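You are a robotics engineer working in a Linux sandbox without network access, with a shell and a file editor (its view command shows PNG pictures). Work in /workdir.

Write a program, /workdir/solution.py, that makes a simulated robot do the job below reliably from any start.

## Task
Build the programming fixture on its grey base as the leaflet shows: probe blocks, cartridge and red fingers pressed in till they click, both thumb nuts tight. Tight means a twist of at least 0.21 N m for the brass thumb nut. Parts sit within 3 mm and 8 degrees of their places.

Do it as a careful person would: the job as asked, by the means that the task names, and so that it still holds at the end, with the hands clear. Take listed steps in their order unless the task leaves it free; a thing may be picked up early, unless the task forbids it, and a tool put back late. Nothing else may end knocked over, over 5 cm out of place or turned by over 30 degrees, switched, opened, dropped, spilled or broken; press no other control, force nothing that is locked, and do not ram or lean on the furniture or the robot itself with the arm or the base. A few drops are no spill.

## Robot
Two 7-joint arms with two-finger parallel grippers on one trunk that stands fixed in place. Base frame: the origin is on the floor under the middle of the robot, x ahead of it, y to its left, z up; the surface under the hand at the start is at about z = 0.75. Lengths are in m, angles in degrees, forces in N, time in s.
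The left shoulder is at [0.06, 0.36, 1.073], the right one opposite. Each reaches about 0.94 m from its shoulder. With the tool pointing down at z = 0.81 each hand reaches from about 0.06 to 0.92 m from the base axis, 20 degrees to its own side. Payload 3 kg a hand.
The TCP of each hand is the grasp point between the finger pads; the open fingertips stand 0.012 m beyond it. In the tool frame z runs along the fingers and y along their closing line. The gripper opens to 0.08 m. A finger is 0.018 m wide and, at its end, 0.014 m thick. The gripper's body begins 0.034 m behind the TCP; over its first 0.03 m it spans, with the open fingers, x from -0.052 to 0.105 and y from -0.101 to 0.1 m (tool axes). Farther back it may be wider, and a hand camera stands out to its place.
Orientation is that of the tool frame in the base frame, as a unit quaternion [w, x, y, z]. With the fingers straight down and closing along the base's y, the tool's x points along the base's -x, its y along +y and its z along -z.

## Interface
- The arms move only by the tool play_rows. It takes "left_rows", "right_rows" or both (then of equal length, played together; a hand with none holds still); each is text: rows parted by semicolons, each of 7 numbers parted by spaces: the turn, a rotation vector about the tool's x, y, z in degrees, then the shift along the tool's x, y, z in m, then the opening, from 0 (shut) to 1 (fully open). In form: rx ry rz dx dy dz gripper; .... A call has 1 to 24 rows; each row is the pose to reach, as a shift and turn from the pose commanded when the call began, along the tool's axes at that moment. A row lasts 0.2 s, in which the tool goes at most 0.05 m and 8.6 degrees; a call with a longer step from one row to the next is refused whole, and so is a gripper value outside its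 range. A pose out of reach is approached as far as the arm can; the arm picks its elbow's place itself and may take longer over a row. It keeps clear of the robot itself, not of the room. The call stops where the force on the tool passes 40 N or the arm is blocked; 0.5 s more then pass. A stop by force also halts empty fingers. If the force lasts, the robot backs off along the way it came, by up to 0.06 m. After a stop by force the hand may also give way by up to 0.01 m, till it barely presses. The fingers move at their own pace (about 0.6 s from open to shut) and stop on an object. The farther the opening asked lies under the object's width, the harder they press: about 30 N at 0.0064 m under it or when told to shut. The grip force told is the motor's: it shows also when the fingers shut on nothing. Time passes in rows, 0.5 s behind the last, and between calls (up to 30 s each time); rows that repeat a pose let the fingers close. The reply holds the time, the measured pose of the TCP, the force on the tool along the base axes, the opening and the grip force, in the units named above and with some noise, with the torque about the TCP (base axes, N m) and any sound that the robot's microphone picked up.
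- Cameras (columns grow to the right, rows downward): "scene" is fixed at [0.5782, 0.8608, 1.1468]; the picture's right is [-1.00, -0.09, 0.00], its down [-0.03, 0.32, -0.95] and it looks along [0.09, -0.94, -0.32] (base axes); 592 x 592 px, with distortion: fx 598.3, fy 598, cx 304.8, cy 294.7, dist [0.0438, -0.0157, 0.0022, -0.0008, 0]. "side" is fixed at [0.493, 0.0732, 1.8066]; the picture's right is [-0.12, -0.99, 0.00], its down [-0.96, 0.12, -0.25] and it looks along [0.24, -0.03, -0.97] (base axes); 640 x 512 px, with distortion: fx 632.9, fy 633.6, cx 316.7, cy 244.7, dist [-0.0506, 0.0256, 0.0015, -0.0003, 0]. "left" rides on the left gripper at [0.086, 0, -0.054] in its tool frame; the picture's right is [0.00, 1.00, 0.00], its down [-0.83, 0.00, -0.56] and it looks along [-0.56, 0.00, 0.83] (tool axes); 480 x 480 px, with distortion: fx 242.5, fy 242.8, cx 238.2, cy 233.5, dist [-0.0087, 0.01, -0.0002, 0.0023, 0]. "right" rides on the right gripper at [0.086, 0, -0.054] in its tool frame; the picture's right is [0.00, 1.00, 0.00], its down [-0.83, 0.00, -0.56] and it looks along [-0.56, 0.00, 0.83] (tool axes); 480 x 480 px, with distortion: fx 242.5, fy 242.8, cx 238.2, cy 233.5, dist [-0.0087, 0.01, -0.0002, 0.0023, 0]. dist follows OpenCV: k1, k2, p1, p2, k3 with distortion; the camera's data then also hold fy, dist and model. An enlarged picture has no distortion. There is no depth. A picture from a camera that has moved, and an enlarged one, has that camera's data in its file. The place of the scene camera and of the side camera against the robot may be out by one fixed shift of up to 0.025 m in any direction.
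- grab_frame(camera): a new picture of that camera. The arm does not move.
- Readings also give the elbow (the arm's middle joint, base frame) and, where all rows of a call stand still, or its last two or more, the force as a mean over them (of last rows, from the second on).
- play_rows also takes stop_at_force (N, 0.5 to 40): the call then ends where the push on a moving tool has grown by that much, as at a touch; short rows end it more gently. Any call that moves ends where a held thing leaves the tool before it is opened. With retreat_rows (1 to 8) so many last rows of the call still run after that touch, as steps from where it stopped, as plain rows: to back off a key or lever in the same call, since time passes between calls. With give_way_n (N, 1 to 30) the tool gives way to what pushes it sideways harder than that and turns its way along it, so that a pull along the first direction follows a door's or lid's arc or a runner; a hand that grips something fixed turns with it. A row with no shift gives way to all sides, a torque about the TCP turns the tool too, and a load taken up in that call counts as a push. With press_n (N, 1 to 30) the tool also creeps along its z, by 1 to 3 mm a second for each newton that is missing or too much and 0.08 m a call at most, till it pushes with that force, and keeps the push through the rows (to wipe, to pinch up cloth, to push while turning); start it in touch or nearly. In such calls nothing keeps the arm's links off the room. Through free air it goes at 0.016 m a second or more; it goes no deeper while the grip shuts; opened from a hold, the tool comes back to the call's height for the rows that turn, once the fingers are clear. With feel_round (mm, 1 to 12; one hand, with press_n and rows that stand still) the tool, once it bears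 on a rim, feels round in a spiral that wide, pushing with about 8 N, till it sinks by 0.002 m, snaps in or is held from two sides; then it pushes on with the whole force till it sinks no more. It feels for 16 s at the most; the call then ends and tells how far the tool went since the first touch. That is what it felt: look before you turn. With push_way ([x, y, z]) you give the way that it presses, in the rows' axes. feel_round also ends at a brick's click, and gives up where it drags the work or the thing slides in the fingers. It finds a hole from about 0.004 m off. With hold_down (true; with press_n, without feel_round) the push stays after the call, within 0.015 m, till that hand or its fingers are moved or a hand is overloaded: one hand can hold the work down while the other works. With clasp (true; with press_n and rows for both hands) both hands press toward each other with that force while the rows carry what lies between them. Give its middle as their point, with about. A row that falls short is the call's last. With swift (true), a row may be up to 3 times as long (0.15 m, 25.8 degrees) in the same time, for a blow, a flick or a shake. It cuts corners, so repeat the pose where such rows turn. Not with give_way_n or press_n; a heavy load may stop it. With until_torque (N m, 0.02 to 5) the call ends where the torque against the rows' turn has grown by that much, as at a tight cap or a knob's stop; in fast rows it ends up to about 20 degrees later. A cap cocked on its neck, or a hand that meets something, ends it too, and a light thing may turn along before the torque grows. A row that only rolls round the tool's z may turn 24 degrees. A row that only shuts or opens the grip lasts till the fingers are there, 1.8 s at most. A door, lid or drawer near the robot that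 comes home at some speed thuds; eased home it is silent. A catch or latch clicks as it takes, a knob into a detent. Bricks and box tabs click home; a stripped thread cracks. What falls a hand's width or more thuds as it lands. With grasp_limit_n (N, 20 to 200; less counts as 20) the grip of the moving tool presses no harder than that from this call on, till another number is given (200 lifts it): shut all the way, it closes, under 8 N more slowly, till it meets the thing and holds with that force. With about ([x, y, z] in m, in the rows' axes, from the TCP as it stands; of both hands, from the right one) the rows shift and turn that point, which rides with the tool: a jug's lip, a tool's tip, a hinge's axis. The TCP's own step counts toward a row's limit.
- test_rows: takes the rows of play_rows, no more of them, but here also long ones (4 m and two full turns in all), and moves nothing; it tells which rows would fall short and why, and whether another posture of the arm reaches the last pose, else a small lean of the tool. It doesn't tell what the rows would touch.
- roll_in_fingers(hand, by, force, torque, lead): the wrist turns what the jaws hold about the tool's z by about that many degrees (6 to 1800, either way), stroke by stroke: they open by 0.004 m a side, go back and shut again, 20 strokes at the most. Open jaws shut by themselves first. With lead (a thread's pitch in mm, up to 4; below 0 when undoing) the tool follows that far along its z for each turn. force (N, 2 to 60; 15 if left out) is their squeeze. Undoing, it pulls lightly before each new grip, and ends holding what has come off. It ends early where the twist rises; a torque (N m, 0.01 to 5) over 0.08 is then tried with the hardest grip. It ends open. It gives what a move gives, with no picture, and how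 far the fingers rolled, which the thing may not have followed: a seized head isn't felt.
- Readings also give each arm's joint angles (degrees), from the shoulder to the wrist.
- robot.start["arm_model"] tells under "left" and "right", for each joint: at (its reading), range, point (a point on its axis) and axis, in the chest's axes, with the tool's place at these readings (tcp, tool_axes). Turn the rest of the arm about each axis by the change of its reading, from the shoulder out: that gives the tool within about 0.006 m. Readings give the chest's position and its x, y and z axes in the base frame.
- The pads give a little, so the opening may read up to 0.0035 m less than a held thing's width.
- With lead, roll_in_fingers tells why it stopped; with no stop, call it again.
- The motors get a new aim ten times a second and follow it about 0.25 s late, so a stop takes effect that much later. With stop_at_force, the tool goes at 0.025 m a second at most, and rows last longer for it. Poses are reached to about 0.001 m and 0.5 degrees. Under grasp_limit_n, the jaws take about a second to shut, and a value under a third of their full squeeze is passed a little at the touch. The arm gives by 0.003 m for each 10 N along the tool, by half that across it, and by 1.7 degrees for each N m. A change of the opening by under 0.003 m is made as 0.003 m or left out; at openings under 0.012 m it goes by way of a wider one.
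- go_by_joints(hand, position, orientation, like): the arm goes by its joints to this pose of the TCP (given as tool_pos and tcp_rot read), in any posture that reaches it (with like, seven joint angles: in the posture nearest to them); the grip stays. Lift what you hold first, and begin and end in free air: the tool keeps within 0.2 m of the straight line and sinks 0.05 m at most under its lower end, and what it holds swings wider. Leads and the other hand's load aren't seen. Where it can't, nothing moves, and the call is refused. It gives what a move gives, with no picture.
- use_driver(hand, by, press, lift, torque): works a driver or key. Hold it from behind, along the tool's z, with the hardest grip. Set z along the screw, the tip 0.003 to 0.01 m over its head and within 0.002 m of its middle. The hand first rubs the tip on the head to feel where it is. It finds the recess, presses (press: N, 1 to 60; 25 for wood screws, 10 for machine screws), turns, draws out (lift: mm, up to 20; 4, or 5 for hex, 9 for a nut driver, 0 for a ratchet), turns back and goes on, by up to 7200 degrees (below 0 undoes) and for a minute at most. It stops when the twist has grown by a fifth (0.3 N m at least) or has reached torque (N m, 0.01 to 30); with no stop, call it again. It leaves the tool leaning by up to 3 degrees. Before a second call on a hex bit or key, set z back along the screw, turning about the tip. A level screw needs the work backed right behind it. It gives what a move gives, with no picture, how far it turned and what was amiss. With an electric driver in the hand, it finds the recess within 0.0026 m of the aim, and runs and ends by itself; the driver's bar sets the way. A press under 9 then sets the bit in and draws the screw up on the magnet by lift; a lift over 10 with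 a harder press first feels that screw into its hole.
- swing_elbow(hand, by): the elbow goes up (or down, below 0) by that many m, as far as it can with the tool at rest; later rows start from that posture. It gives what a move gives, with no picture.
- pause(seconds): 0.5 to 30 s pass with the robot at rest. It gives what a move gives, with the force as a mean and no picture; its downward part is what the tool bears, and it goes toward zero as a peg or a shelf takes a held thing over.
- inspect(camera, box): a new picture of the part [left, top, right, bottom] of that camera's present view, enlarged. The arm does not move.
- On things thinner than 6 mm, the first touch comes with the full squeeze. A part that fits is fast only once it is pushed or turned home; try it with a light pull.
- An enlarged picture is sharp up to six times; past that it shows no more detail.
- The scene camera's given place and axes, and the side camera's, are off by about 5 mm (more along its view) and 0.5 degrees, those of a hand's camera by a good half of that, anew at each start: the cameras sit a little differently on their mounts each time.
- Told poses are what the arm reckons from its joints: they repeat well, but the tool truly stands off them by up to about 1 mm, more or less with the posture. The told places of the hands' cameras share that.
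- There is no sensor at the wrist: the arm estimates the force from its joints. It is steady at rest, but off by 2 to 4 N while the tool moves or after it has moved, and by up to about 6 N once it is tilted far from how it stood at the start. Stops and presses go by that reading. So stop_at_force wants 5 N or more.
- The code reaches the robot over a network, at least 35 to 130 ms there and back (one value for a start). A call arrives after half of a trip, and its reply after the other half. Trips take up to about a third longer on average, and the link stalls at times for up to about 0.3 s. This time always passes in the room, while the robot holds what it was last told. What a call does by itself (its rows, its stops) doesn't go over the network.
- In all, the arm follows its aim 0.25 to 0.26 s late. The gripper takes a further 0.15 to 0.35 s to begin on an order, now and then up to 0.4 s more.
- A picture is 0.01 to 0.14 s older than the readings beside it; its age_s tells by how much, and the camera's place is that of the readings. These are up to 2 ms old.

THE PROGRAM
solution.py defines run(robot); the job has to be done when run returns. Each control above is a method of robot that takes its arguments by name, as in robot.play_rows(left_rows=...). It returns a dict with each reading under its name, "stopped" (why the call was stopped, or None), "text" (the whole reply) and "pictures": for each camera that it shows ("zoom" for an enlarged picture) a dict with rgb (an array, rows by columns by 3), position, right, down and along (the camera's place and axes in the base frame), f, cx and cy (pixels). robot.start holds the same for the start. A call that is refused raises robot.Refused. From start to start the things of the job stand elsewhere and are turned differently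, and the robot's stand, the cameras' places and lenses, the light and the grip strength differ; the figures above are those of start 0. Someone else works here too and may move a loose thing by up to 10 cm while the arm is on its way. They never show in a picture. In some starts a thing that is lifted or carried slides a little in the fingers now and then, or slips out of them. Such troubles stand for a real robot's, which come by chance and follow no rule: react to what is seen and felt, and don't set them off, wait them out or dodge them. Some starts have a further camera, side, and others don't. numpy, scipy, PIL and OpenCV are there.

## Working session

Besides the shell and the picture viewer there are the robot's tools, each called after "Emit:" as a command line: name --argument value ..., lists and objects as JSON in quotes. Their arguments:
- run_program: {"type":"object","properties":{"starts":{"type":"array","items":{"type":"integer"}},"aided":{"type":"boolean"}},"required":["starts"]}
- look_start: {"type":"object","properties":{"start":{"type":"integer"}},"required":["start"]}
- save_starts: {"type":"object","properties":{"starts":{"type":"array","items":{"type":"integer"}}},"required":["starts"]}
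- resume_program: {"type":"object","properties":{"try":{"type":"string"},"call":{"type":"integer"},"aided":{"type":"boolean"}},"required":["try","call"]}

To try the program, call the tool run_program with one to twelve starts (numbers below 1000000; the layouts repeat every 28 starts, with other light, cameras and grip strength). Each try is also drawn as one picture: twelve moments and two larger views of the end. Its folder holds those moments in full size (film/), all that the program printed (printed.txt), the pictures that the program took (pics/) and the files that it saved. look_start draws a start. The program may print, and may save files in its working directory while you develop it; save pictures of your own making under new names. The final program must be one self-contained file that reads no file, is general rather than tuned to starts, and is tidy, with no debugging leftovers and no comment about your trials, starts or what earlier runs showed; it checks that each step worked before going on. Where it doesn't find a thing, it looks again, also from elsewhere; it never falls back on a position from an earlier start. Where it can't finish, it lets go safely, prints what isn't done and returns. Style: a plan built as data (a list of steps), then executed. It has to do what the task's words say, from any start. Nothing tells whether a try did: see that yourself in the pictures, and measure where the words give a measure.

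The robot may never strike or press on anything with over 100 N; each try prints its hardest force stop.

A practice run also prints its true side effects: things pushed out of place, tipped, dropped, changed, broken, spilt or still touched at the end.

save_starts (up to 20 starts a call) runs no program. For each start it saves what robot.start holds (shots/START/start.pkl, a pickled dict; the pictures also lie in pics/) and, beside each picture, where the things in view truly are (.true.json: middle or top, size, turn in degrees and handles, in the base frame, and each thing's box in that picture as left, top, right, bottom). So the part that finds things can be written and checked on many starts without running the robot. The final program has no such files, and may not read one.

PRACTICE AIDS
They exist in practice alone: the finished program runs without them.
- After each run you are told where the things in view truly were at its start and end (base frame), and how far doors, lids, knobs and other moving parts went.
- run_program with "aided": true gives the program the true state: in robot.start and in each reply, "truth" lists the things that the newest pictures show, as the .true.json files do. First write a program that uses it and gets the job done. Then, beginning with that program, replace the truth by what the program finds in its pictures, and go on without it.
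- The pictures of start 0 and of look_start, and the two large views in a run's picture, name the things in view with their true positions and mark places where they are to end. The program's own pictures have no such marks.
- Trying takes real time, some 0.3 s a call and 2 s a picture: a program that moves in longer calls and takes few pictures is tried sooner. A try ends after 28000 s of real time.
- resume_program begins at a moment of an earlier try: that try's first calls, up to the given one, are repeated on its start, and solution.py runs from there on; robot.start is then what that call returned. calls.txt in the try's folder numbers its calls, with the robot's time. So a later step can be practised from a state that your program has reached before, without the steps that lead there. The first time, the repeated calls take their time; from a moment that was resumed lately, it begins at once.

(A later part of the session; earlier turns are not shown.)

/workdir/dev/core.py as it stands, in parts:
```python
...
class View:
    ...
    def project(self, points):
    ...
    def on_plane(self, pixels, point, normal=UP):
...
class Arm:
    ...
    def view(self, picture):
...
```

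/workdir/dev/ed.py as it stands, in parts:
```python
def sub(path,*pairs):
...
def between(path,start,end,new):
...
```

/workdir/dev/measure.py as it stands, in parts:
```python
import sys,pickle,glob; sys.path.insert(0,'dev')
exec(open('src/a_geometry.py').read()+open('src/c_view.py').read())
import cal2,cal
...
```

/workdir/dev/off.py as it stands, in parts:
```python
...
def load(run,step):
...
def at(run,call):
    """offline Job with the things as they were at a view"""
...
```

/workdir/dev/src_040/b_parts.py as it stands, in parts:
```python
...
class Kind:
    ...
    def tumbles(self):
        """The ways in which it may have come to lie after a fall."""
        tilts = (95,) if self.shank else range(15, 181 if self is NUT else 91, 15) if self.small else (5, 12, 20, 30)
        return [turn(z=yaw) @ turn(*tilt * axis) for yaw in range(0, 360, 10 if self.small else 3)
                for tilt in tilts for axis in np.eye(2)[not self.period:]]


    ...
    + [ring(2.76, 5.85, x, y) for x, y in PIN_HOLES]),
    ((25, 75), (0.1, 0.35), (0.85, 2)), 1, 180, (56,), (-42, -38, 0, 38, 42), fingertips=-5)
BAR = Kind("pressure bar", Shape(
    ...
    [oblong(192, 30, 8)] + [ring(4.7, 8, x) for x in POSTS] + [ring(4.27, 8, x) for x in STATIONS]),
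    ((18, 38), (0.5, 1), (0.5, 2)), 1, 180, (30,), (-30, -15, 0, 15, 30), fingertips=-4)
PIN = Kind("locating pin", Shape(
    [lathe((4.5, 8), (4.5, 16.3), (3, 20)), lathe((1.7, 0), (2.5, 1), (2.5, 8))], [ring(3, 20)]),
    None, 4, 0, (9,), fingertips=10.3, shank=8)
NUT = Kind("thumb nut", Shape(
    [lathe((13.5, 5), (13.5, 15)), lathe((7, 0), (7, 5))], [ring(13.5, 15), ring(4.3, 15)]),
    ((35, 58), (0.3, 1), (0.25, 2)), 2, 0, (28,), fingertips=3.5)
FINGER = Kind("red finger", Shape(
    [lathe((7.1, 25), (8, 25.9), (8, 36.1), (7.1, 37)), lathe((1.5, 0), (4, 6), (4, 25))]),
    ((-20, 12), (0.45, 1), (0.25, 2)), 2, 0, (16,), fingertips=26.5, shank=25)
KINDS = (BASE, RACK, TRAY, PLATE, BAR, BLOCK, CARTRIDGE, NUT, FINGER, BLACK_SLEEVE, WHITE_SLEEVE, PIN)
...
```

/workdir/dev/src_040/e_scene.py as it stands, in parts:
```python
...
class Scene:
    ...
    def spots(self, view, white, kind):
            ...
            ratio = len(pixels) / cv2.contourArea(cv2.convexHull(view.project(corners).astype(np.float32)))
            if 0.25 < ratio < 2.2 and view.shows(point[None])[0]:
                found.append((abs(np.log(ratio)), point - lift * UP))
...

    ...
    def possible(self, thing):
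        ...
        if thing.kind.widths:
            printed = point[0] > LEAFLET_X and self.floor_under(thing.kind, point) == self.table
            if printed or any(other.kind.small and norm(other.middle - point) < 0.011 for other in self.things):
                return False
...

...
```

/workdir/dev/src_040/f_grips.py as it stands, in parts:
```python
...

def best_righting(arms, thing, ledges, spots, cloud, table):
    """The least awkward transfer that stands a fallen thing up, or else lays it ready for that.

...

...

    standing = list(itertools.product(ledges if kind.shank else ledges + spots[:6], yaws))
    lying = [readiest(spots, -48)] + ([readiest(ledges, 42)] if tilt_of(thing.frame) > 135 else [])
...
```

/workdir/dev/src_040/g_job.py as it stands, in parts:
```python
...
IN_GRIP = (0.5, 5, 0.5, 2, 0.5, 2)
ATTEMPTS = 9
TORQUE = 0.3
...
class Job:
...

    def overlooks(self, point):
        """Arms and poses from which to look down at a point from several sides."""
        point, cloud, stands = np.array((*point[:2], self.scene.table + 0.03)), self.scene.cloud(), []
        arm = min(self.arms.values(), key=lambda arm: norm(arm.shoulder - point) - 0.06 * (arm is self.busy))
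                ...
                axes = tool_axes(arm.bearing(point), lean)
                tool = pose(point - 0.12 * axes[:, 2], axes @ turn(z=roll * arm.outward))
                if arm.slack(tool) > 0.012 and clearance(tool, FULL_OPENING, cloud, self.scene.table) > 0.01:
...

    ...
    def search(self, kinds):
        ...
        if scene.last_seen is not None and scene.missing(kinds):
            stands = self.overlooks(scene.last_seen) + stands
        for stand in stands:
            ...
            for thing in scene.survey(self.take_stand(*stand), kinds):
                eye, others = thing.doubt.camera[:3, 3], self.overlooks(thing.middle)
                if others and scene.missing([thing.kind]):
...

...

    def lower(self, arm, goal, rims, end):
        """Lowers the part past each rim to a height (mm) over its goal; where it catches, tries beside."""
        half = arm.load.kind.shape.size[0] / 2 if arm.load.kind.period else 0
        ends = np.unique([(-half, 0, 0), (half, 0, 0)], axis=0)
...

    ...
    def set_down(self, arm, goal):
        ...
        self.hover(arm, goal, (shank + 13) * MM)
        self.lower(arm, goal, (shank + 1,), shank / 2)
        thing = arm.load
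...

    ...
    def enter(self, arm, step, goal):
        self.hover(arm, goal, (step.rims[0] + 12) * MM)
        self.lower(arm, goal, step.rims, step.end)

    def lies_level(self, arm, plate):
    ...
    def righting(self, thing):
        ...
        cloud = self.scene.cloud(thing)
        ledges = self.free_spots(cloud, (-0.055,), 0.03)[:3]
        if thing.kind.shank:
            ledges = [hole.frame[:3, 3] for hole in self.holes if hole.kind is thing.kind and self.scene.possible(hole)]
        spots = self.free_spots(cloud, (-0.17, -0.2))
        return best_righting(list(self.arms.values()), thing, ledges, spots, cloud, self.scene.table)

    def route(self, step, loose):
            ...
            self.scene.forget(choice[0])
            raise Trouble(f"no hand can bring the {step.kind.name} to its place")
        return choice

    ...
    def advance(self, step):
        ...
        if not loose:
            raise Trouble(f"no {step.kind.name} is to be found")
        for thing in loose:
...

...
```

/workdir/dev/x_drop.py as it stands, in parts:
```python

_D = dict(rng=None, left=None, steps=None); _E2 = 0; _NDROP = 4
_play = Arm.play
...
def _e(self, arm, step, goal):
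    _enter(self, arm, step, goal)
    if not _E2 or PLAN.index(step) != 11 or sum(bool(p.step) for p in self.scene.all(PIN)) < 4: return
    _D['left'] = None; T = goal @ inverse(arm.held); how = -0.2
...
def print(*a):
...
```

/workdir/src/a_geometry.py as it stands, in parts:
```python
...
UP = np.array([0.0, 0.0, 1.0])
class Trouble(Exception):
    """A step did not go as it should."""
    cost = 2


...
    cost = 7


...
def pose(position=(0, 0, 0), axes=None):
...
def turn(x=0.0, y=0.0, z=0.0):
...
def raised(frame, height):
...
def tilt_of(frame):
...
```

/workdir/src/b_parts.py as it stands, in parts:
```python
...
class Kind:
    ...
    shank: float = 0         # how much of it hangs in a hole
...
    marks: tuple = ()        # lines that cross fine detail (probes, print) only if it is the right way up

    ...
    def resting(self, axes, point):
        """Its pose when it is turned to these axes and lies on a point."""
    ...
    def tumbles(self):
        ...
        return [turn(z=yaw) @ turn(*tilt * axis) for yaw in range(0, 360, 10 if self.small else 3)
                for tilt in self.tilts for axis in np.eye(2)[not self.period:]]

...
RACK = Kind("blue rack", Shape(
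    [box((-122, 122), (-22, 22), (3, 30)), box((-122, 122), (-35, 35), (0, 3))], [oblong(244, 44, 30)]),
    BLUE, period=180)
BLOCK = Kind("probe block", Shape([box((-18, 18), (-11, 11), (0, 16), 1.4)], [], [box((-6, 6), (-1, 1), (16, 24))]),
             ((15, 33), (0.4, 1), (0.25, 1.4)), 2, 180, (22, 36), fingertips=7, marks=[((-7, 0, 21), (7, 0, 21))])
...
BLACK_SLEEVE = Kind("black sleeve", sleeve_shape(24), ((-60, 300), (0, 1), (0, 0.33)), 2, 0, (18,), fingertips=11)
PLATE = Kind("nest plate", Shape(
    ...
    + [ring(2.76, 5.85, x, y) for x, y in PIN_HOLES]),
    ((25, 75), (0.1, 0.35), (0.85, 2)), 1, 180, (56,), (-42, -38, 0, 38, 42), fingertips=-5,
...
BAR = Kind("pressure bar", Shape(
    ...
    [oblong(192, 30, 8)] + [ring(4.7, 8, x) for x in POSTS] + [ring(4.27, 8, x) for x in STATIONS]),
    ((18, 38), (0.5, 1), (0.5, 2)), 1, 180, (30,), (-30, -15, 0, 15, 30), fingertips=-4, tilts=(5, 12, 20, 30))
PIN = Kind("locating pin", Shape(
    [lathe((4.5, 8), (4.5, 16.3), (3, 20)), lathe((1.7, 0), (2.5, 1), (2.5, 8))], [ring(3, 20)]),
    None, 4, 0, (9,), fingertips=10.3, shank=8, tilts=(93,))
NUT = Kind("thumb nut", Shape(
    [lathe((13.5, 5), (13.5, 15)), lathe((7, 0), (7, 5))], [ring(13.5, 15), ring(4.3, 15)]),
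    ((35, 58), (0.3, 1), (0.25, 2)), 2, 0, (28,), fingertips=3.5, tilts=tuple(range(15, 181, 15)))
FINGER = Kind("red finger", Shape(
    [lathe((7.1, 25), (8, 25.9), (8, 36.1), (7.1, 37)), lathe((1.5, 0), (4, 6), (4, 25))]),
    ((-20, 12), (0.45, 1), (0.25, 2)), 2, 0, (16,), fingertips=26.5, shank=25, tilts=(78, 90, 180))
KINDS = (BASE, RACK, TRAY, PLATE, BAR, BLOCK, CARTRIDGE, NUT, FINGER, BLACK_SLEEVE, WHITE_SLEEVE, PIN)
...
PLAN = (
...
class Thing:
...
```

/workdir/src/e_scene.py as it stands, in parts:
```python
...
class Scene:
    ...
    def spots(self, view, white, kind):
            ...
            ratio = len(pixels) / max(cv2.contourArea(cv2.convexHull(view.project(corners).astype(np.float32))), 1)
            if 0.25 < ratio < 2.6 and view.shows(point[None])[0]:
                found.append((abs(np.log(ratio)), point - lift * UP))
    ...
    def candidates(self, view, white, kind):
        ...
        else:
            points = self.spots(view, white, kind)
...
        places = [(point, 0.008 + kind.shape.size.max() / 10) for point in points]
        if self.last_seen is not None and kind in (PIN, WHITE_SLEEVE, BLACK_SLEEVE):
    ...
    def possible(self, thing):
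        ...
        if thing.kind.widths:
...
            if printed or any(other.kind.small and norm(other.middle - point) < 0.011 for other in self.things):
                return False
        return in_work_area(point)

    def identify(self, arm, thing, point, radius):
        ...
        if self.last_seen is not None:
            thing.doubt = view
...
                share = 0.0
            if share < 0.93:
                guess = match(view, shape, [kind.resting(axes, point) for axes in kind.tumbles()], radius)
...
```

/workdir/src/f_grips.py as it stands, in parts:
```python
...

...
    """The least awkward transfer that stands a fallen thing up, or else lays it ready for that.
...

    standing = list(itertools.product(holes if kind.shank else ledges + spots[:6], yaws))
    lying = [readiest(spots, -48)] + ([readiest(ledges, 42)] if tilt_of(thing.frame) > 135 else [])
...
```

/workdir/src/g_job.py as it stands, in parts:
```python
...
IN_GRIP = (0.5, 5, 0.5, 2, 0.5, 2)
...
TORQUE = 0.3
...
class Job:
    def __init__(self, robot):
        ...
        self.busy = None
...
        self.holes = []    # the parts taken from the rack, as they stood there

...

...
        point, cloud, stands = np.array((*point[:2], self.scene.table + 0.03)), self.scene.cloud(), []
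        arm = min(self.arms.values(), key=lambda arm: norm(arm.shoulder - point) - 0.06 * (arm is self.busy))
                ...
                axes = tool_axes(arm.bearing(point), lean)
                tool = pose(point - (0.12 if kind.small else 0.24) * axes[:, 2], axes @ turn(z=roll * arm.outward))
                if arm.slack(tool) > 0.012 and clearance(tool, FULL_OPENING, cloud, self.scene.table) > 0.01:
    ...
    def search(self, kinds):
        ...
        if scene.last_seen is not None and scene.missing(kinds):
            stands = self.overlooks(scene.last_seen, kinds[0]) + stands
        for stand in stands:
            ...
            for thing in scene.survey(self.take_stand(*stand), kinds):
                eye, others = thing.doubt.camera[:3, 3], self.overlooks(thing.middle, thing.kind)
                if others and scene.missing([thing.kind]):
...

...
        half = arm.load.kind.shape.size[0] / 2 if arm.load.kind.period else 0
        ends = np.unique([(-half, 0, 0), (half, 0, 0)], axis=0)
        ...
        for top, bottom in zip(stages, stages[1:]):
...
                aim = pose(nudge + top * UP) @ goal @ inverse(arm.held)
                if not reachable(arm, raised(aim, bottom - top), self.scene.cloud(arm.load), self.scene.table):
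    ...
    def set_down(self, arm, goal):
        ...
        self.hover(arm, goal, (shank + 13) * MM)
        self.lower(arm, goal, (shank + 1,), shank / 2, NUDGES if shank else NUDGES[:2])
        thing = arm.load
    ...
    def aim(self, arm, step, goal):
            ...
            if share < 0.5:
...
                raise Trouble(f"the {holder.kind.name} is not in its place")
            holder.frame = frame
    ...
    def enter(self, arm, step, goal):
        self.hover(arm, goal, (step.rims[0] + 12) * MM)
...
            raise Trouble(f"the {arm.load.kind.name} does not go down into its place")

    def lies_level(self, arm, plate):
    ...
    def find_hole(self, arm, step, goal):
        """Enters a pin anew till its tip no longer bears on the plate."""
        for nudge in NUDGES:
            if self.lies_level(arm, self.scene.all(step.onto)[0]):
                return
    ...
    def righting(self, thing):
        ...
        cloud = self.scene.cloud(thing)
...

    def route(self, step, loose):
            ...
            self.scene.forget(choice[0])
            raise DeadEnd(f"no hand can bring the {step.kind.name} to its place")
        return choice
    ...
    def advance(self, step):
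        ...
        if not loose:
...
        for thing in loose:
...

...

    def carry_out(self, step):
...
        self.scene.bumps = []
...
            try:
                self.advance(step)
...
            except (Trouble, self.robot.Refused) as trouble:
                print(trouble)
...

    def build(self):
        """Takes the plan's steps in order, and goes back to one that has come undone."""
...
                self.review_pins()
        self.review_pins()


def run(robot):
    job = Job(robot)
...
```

View /workdir/dev/m.png

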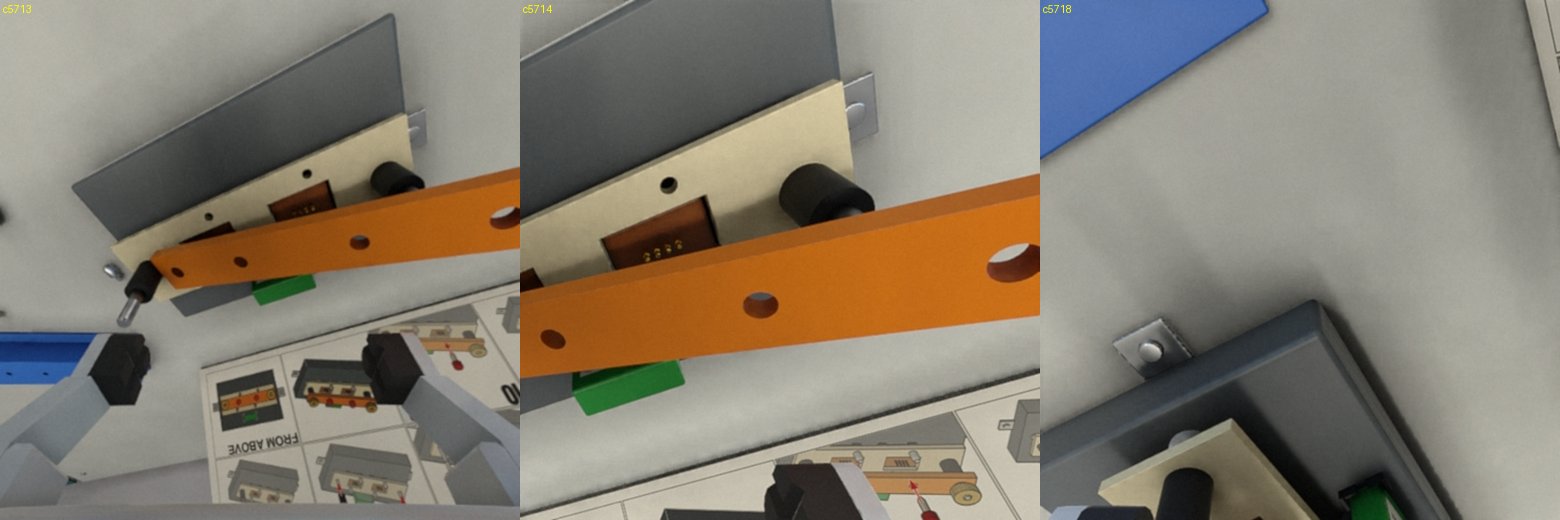

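```bash
cd /workdir; python3 - <<'E'
import sys; sys.path.insert(0,'dev')
from ed import *
sub('src/a_geometry.py','''    """A step did not go as it should."""
''','''    """A step did not go as it should."""
    cost = 2


class DeadEnd(Trouble):
    """Trouble that another attempt is unlikely to cure."""
    cost = 7
''')
sub('src/b_parts.py','''        tilts = (95,) if self.shank else range(15, 181 if self is NUT else 91, 15) if self.small else (5, 12, 20, 30)
''','','''for tilt in tilts for axis''','''for tilt in self.tilts for axis''',
'''    marks: tuple = () ''','''    tilts: tuple = (15, 30, 45, 60, 75, 90)    # at which it may lie after a fall
    marks: tuple = () ''',
'''fingertips=-5)''','''fingertips=-5,
    tilts=(5, 12, 20, 30))''','''fingertips=-4)''','''fingertips=-4, tilts=(5, 12, 20, 30))''',
'''fingertips=10.3, shank=8)''','''fingertips=10.3, shank=8, tilts=(93,))''',
'''(28,), fingertips=3.5)''','''(28,), fingertips=3.5, tilts=tuple(range(15, 181, 15)))''',
'''fingertips=26.5, shank=25)''','''fingertips=26.5, shank=25, tilts=(78, 90, 180))''')
sub('src/e_scene.py','''            points = self.spots(view, white, kind)
''','''            points = self.spots(view, white, kind)
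        if self.last_seen is not None and not kind.small:
            points = [view.on_plane(view.project(point), (self.table + height) * UP)[0]
                      for point in points[:2] for height in (0.008, 0.035, 0.062, 0.09)]
''','0.25 < ratio < 2.2','0.25 < ratio < 2.6',
'''            printed = point[0] > LEAFLET_X and self.floor_under(thing.kind, point) == self.table
''','''            limit = LEAFLET_X + 0.06 * (tilt_of(thing.frame) > 60 and point[2] < self.table + 0.015)
            printed = point[0] > limit and self.floor_under(thing.kind, point) == self.table
''',
'''            thing.doubt = view
''','''            thing.doubt = view
            if kind.shank and not any(other.covers(point) for other in self.things if other.kind in (RACK, PLATE, BAR)):
                share = 0.0
''')
sub('src/f_grips.py','def best_righting(arms, thing, ledges, spots, cloud, table):','def best_righting(arms, thing, holes, ledges, spots, cloud, table):',
'ledges if kind.shank else ledges + spots[:6]','holes if kind.shank else ledges + spots[:6]')
sub('src/g_job.py','ATTEMPTS = 9','PATIENCE = 24    # what the attempts at one step may cost in all',
'''    def overlooks(self, point):
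        """Arms and poses from which to look down at a point from several sides."""
''','''    def overlooks(self, point, kind):
        """Arms and poses from which to look down at a thing at a point from several sides."""
''','point - 0.12 * axes[:, 2], axes @ turn(z=roll','point - (0.12 if kind.small else 0.24) * axes[:, 2], axes @ turn(z=roll',
'self.overlooks(scene.last_seen) + stands','self.overlooks(scene.last_seen, kinds[0]) + stands',
'self.overlooks(thing.middle)','self.overlooks(thing.middle, thing.kind)',
'''    def lower(self, arm, goal, rims, end):
        """Lowers the part past each rim to a height (mm) over its goal; where it catches, tries beside."""
''','''    def lower(self, arm, goal, rims, end, nudges):
        """Lowers the part past each rim to a height (mm) over its goal, and tells whether it got there."""
''','''            for nudge in NUDGES:
                aim = pose(nudge + top''','''            for nudge in nudges:
                aim = pose(nudge + top''',
'''                raise Trouble(f"the {arm.load.kind.name} does not go down into its place")
''','''                return False
        return True
''','''(shank + 1,), shank / 2)''','''(shank + 1,), shank / 2, NUDGES if shank else NUDGES[:2])''',
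'''        self.lower(arm, goal, step.rims, step.end)
''','''        if not self.lower(arm, goal, step.rims, step.end, NUDGES):
            raise Trouble(f"the {arm.load.kind.name} does not go down into its place")
''',
'''                raise Trouble(f"the {holder.kind.name} is not in its place")''','''                self.scene.forget(holder)
                raise Trouble(f"the {holder.kind.name} is not in its place")''',
'''        ledges = self.free_spots(cloud, (-0.055,), 0.03)[:3]
        if thing.kind.shank:
            ledges = [hole.frame[:3, 3] for hole in self.holes if hole.kind is thing.kind and self.scene.possible(hole)]
        spots = self.free_spots(cloud, (-0.17, -0.2))
        return best_righting(list(self.arms.values()), thing, ledges, spots, cloud, self.scene.table)
''','''        holes = [hole.frame[:3, 3] for hole in self.holes if hole.kind is thing.kind and self.scene.possible(hole)]
        ledges, spots = self.free_spots(cloud, (-0.055,), 0.03)[:3], self.free_spots(cloud, (-0.17, -0.2))
        return best_righting(list(self.arms.values()), thing, holes, ledges, spots, cloud, self.scene.table)
''','raise Trouble(f"no hand can bring','raise DeadEnd(f"no hand can bring','raise Trouble(f"no {step.kind.name} is to be found")','raise DeadEnd(f"no {step.kind.name} is to be found")')
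between('src/g_job.py','    def carry_out(self, step):','def run(robot)','''    def carry_out(self, step):
        """Works at a step till it is done, has failed too often or must wait for an earlier one."""
        self.scene.bumps = []
        while self.pending()[:1] == [step]:
            try:
                self.advance(step)
                self.spent[step] += 1
            except (Trouble, self.robot.Refused) as trouble:
                print(trouble)
                self.spent[step] += getattr(trouble, "cost", Trouble.cost)

    def build(self):
        """Takes the plan's steps in order, and goes back to one that has come undone."""
        while self.pending():
            step = self.pending()[0]
            self.carry_out(step)
            if step in self.undone() and step.finish in ("slide", "seat"):
                raise Trouble(f"the rest cannot be built without the {step.kind.name}")
            if step.kind in (PIN, BLACK_SLEEVE) and not self.scene.missing([PLATE]):
                self.review_pins()
        self.review_pins()


''')
sub('src/g_job.py','''    def carry_out(self, step):''','''    def pending(self):
        return [step for step in self.undone() if self.spent[step] < PATIENCE]

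    def carry_out(self, step):''','''        self.holes = [] ''','''        self.spent = dict.fromkeys(PLAN, 0)
        self.holes = [] ''')
sub('dev/x_drop.py','_E2 = 36; _NDROP = 5','_E2 = 0; _NDROP = 4',"if PLAN.index(step) != 11 or","if not _E2 or PLAN.index(step) != 11 or")
E
python3 dev/build.py dev/x_drop.py; python3 - <<'E'
import sys; sys.path.insert(0,'/workdir/dev')
from off import *
job=load('040_start29',16); S=job.scene; t=[t for t in S.all(FINGER) if not t.step][0]; job.holes=[Thing(FINGER,t.frame)]
t.frame=FINGER.resting(turn(x=180),np.array([0.781,-0.105,S.table])); th,tr,fin=job.route(PLAN[16],[t]); print(tr.cost,tr.goal[:3,3],tilt_of(tr.goal))
job=at('043_start47',160); th,tr,fin=job.route(PLAN[0],job.scene.all(BLOCK)); print(th.middle,tr.cost,fin)
job=load('040_start29',0); S=job.scene; t=S.all(BLOCK)[0]
for a in (180,150):
  t.frame=raised(BLOCK.resting(turn(x=a),np.array([0.68,-0.105,S.table])),0.008*(a==180)); th,tr,fin=job.route(PLAN[0],[t]); print(tr.cost,tr.goal[:3,3],tilt_of(tr.goal))
E
```

```text
63.2294257104338 [ 0.6  -0.16  0.79] 180.0
[0.77 0.07 0.79] 27.48825044650959 True
34.81807138670648 [ 0.71 -0.04  0.8 ] 89.99999999999999
75.73549464935031 [ 0.71 -0.04  0.8 ] 179.99999914622634
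```

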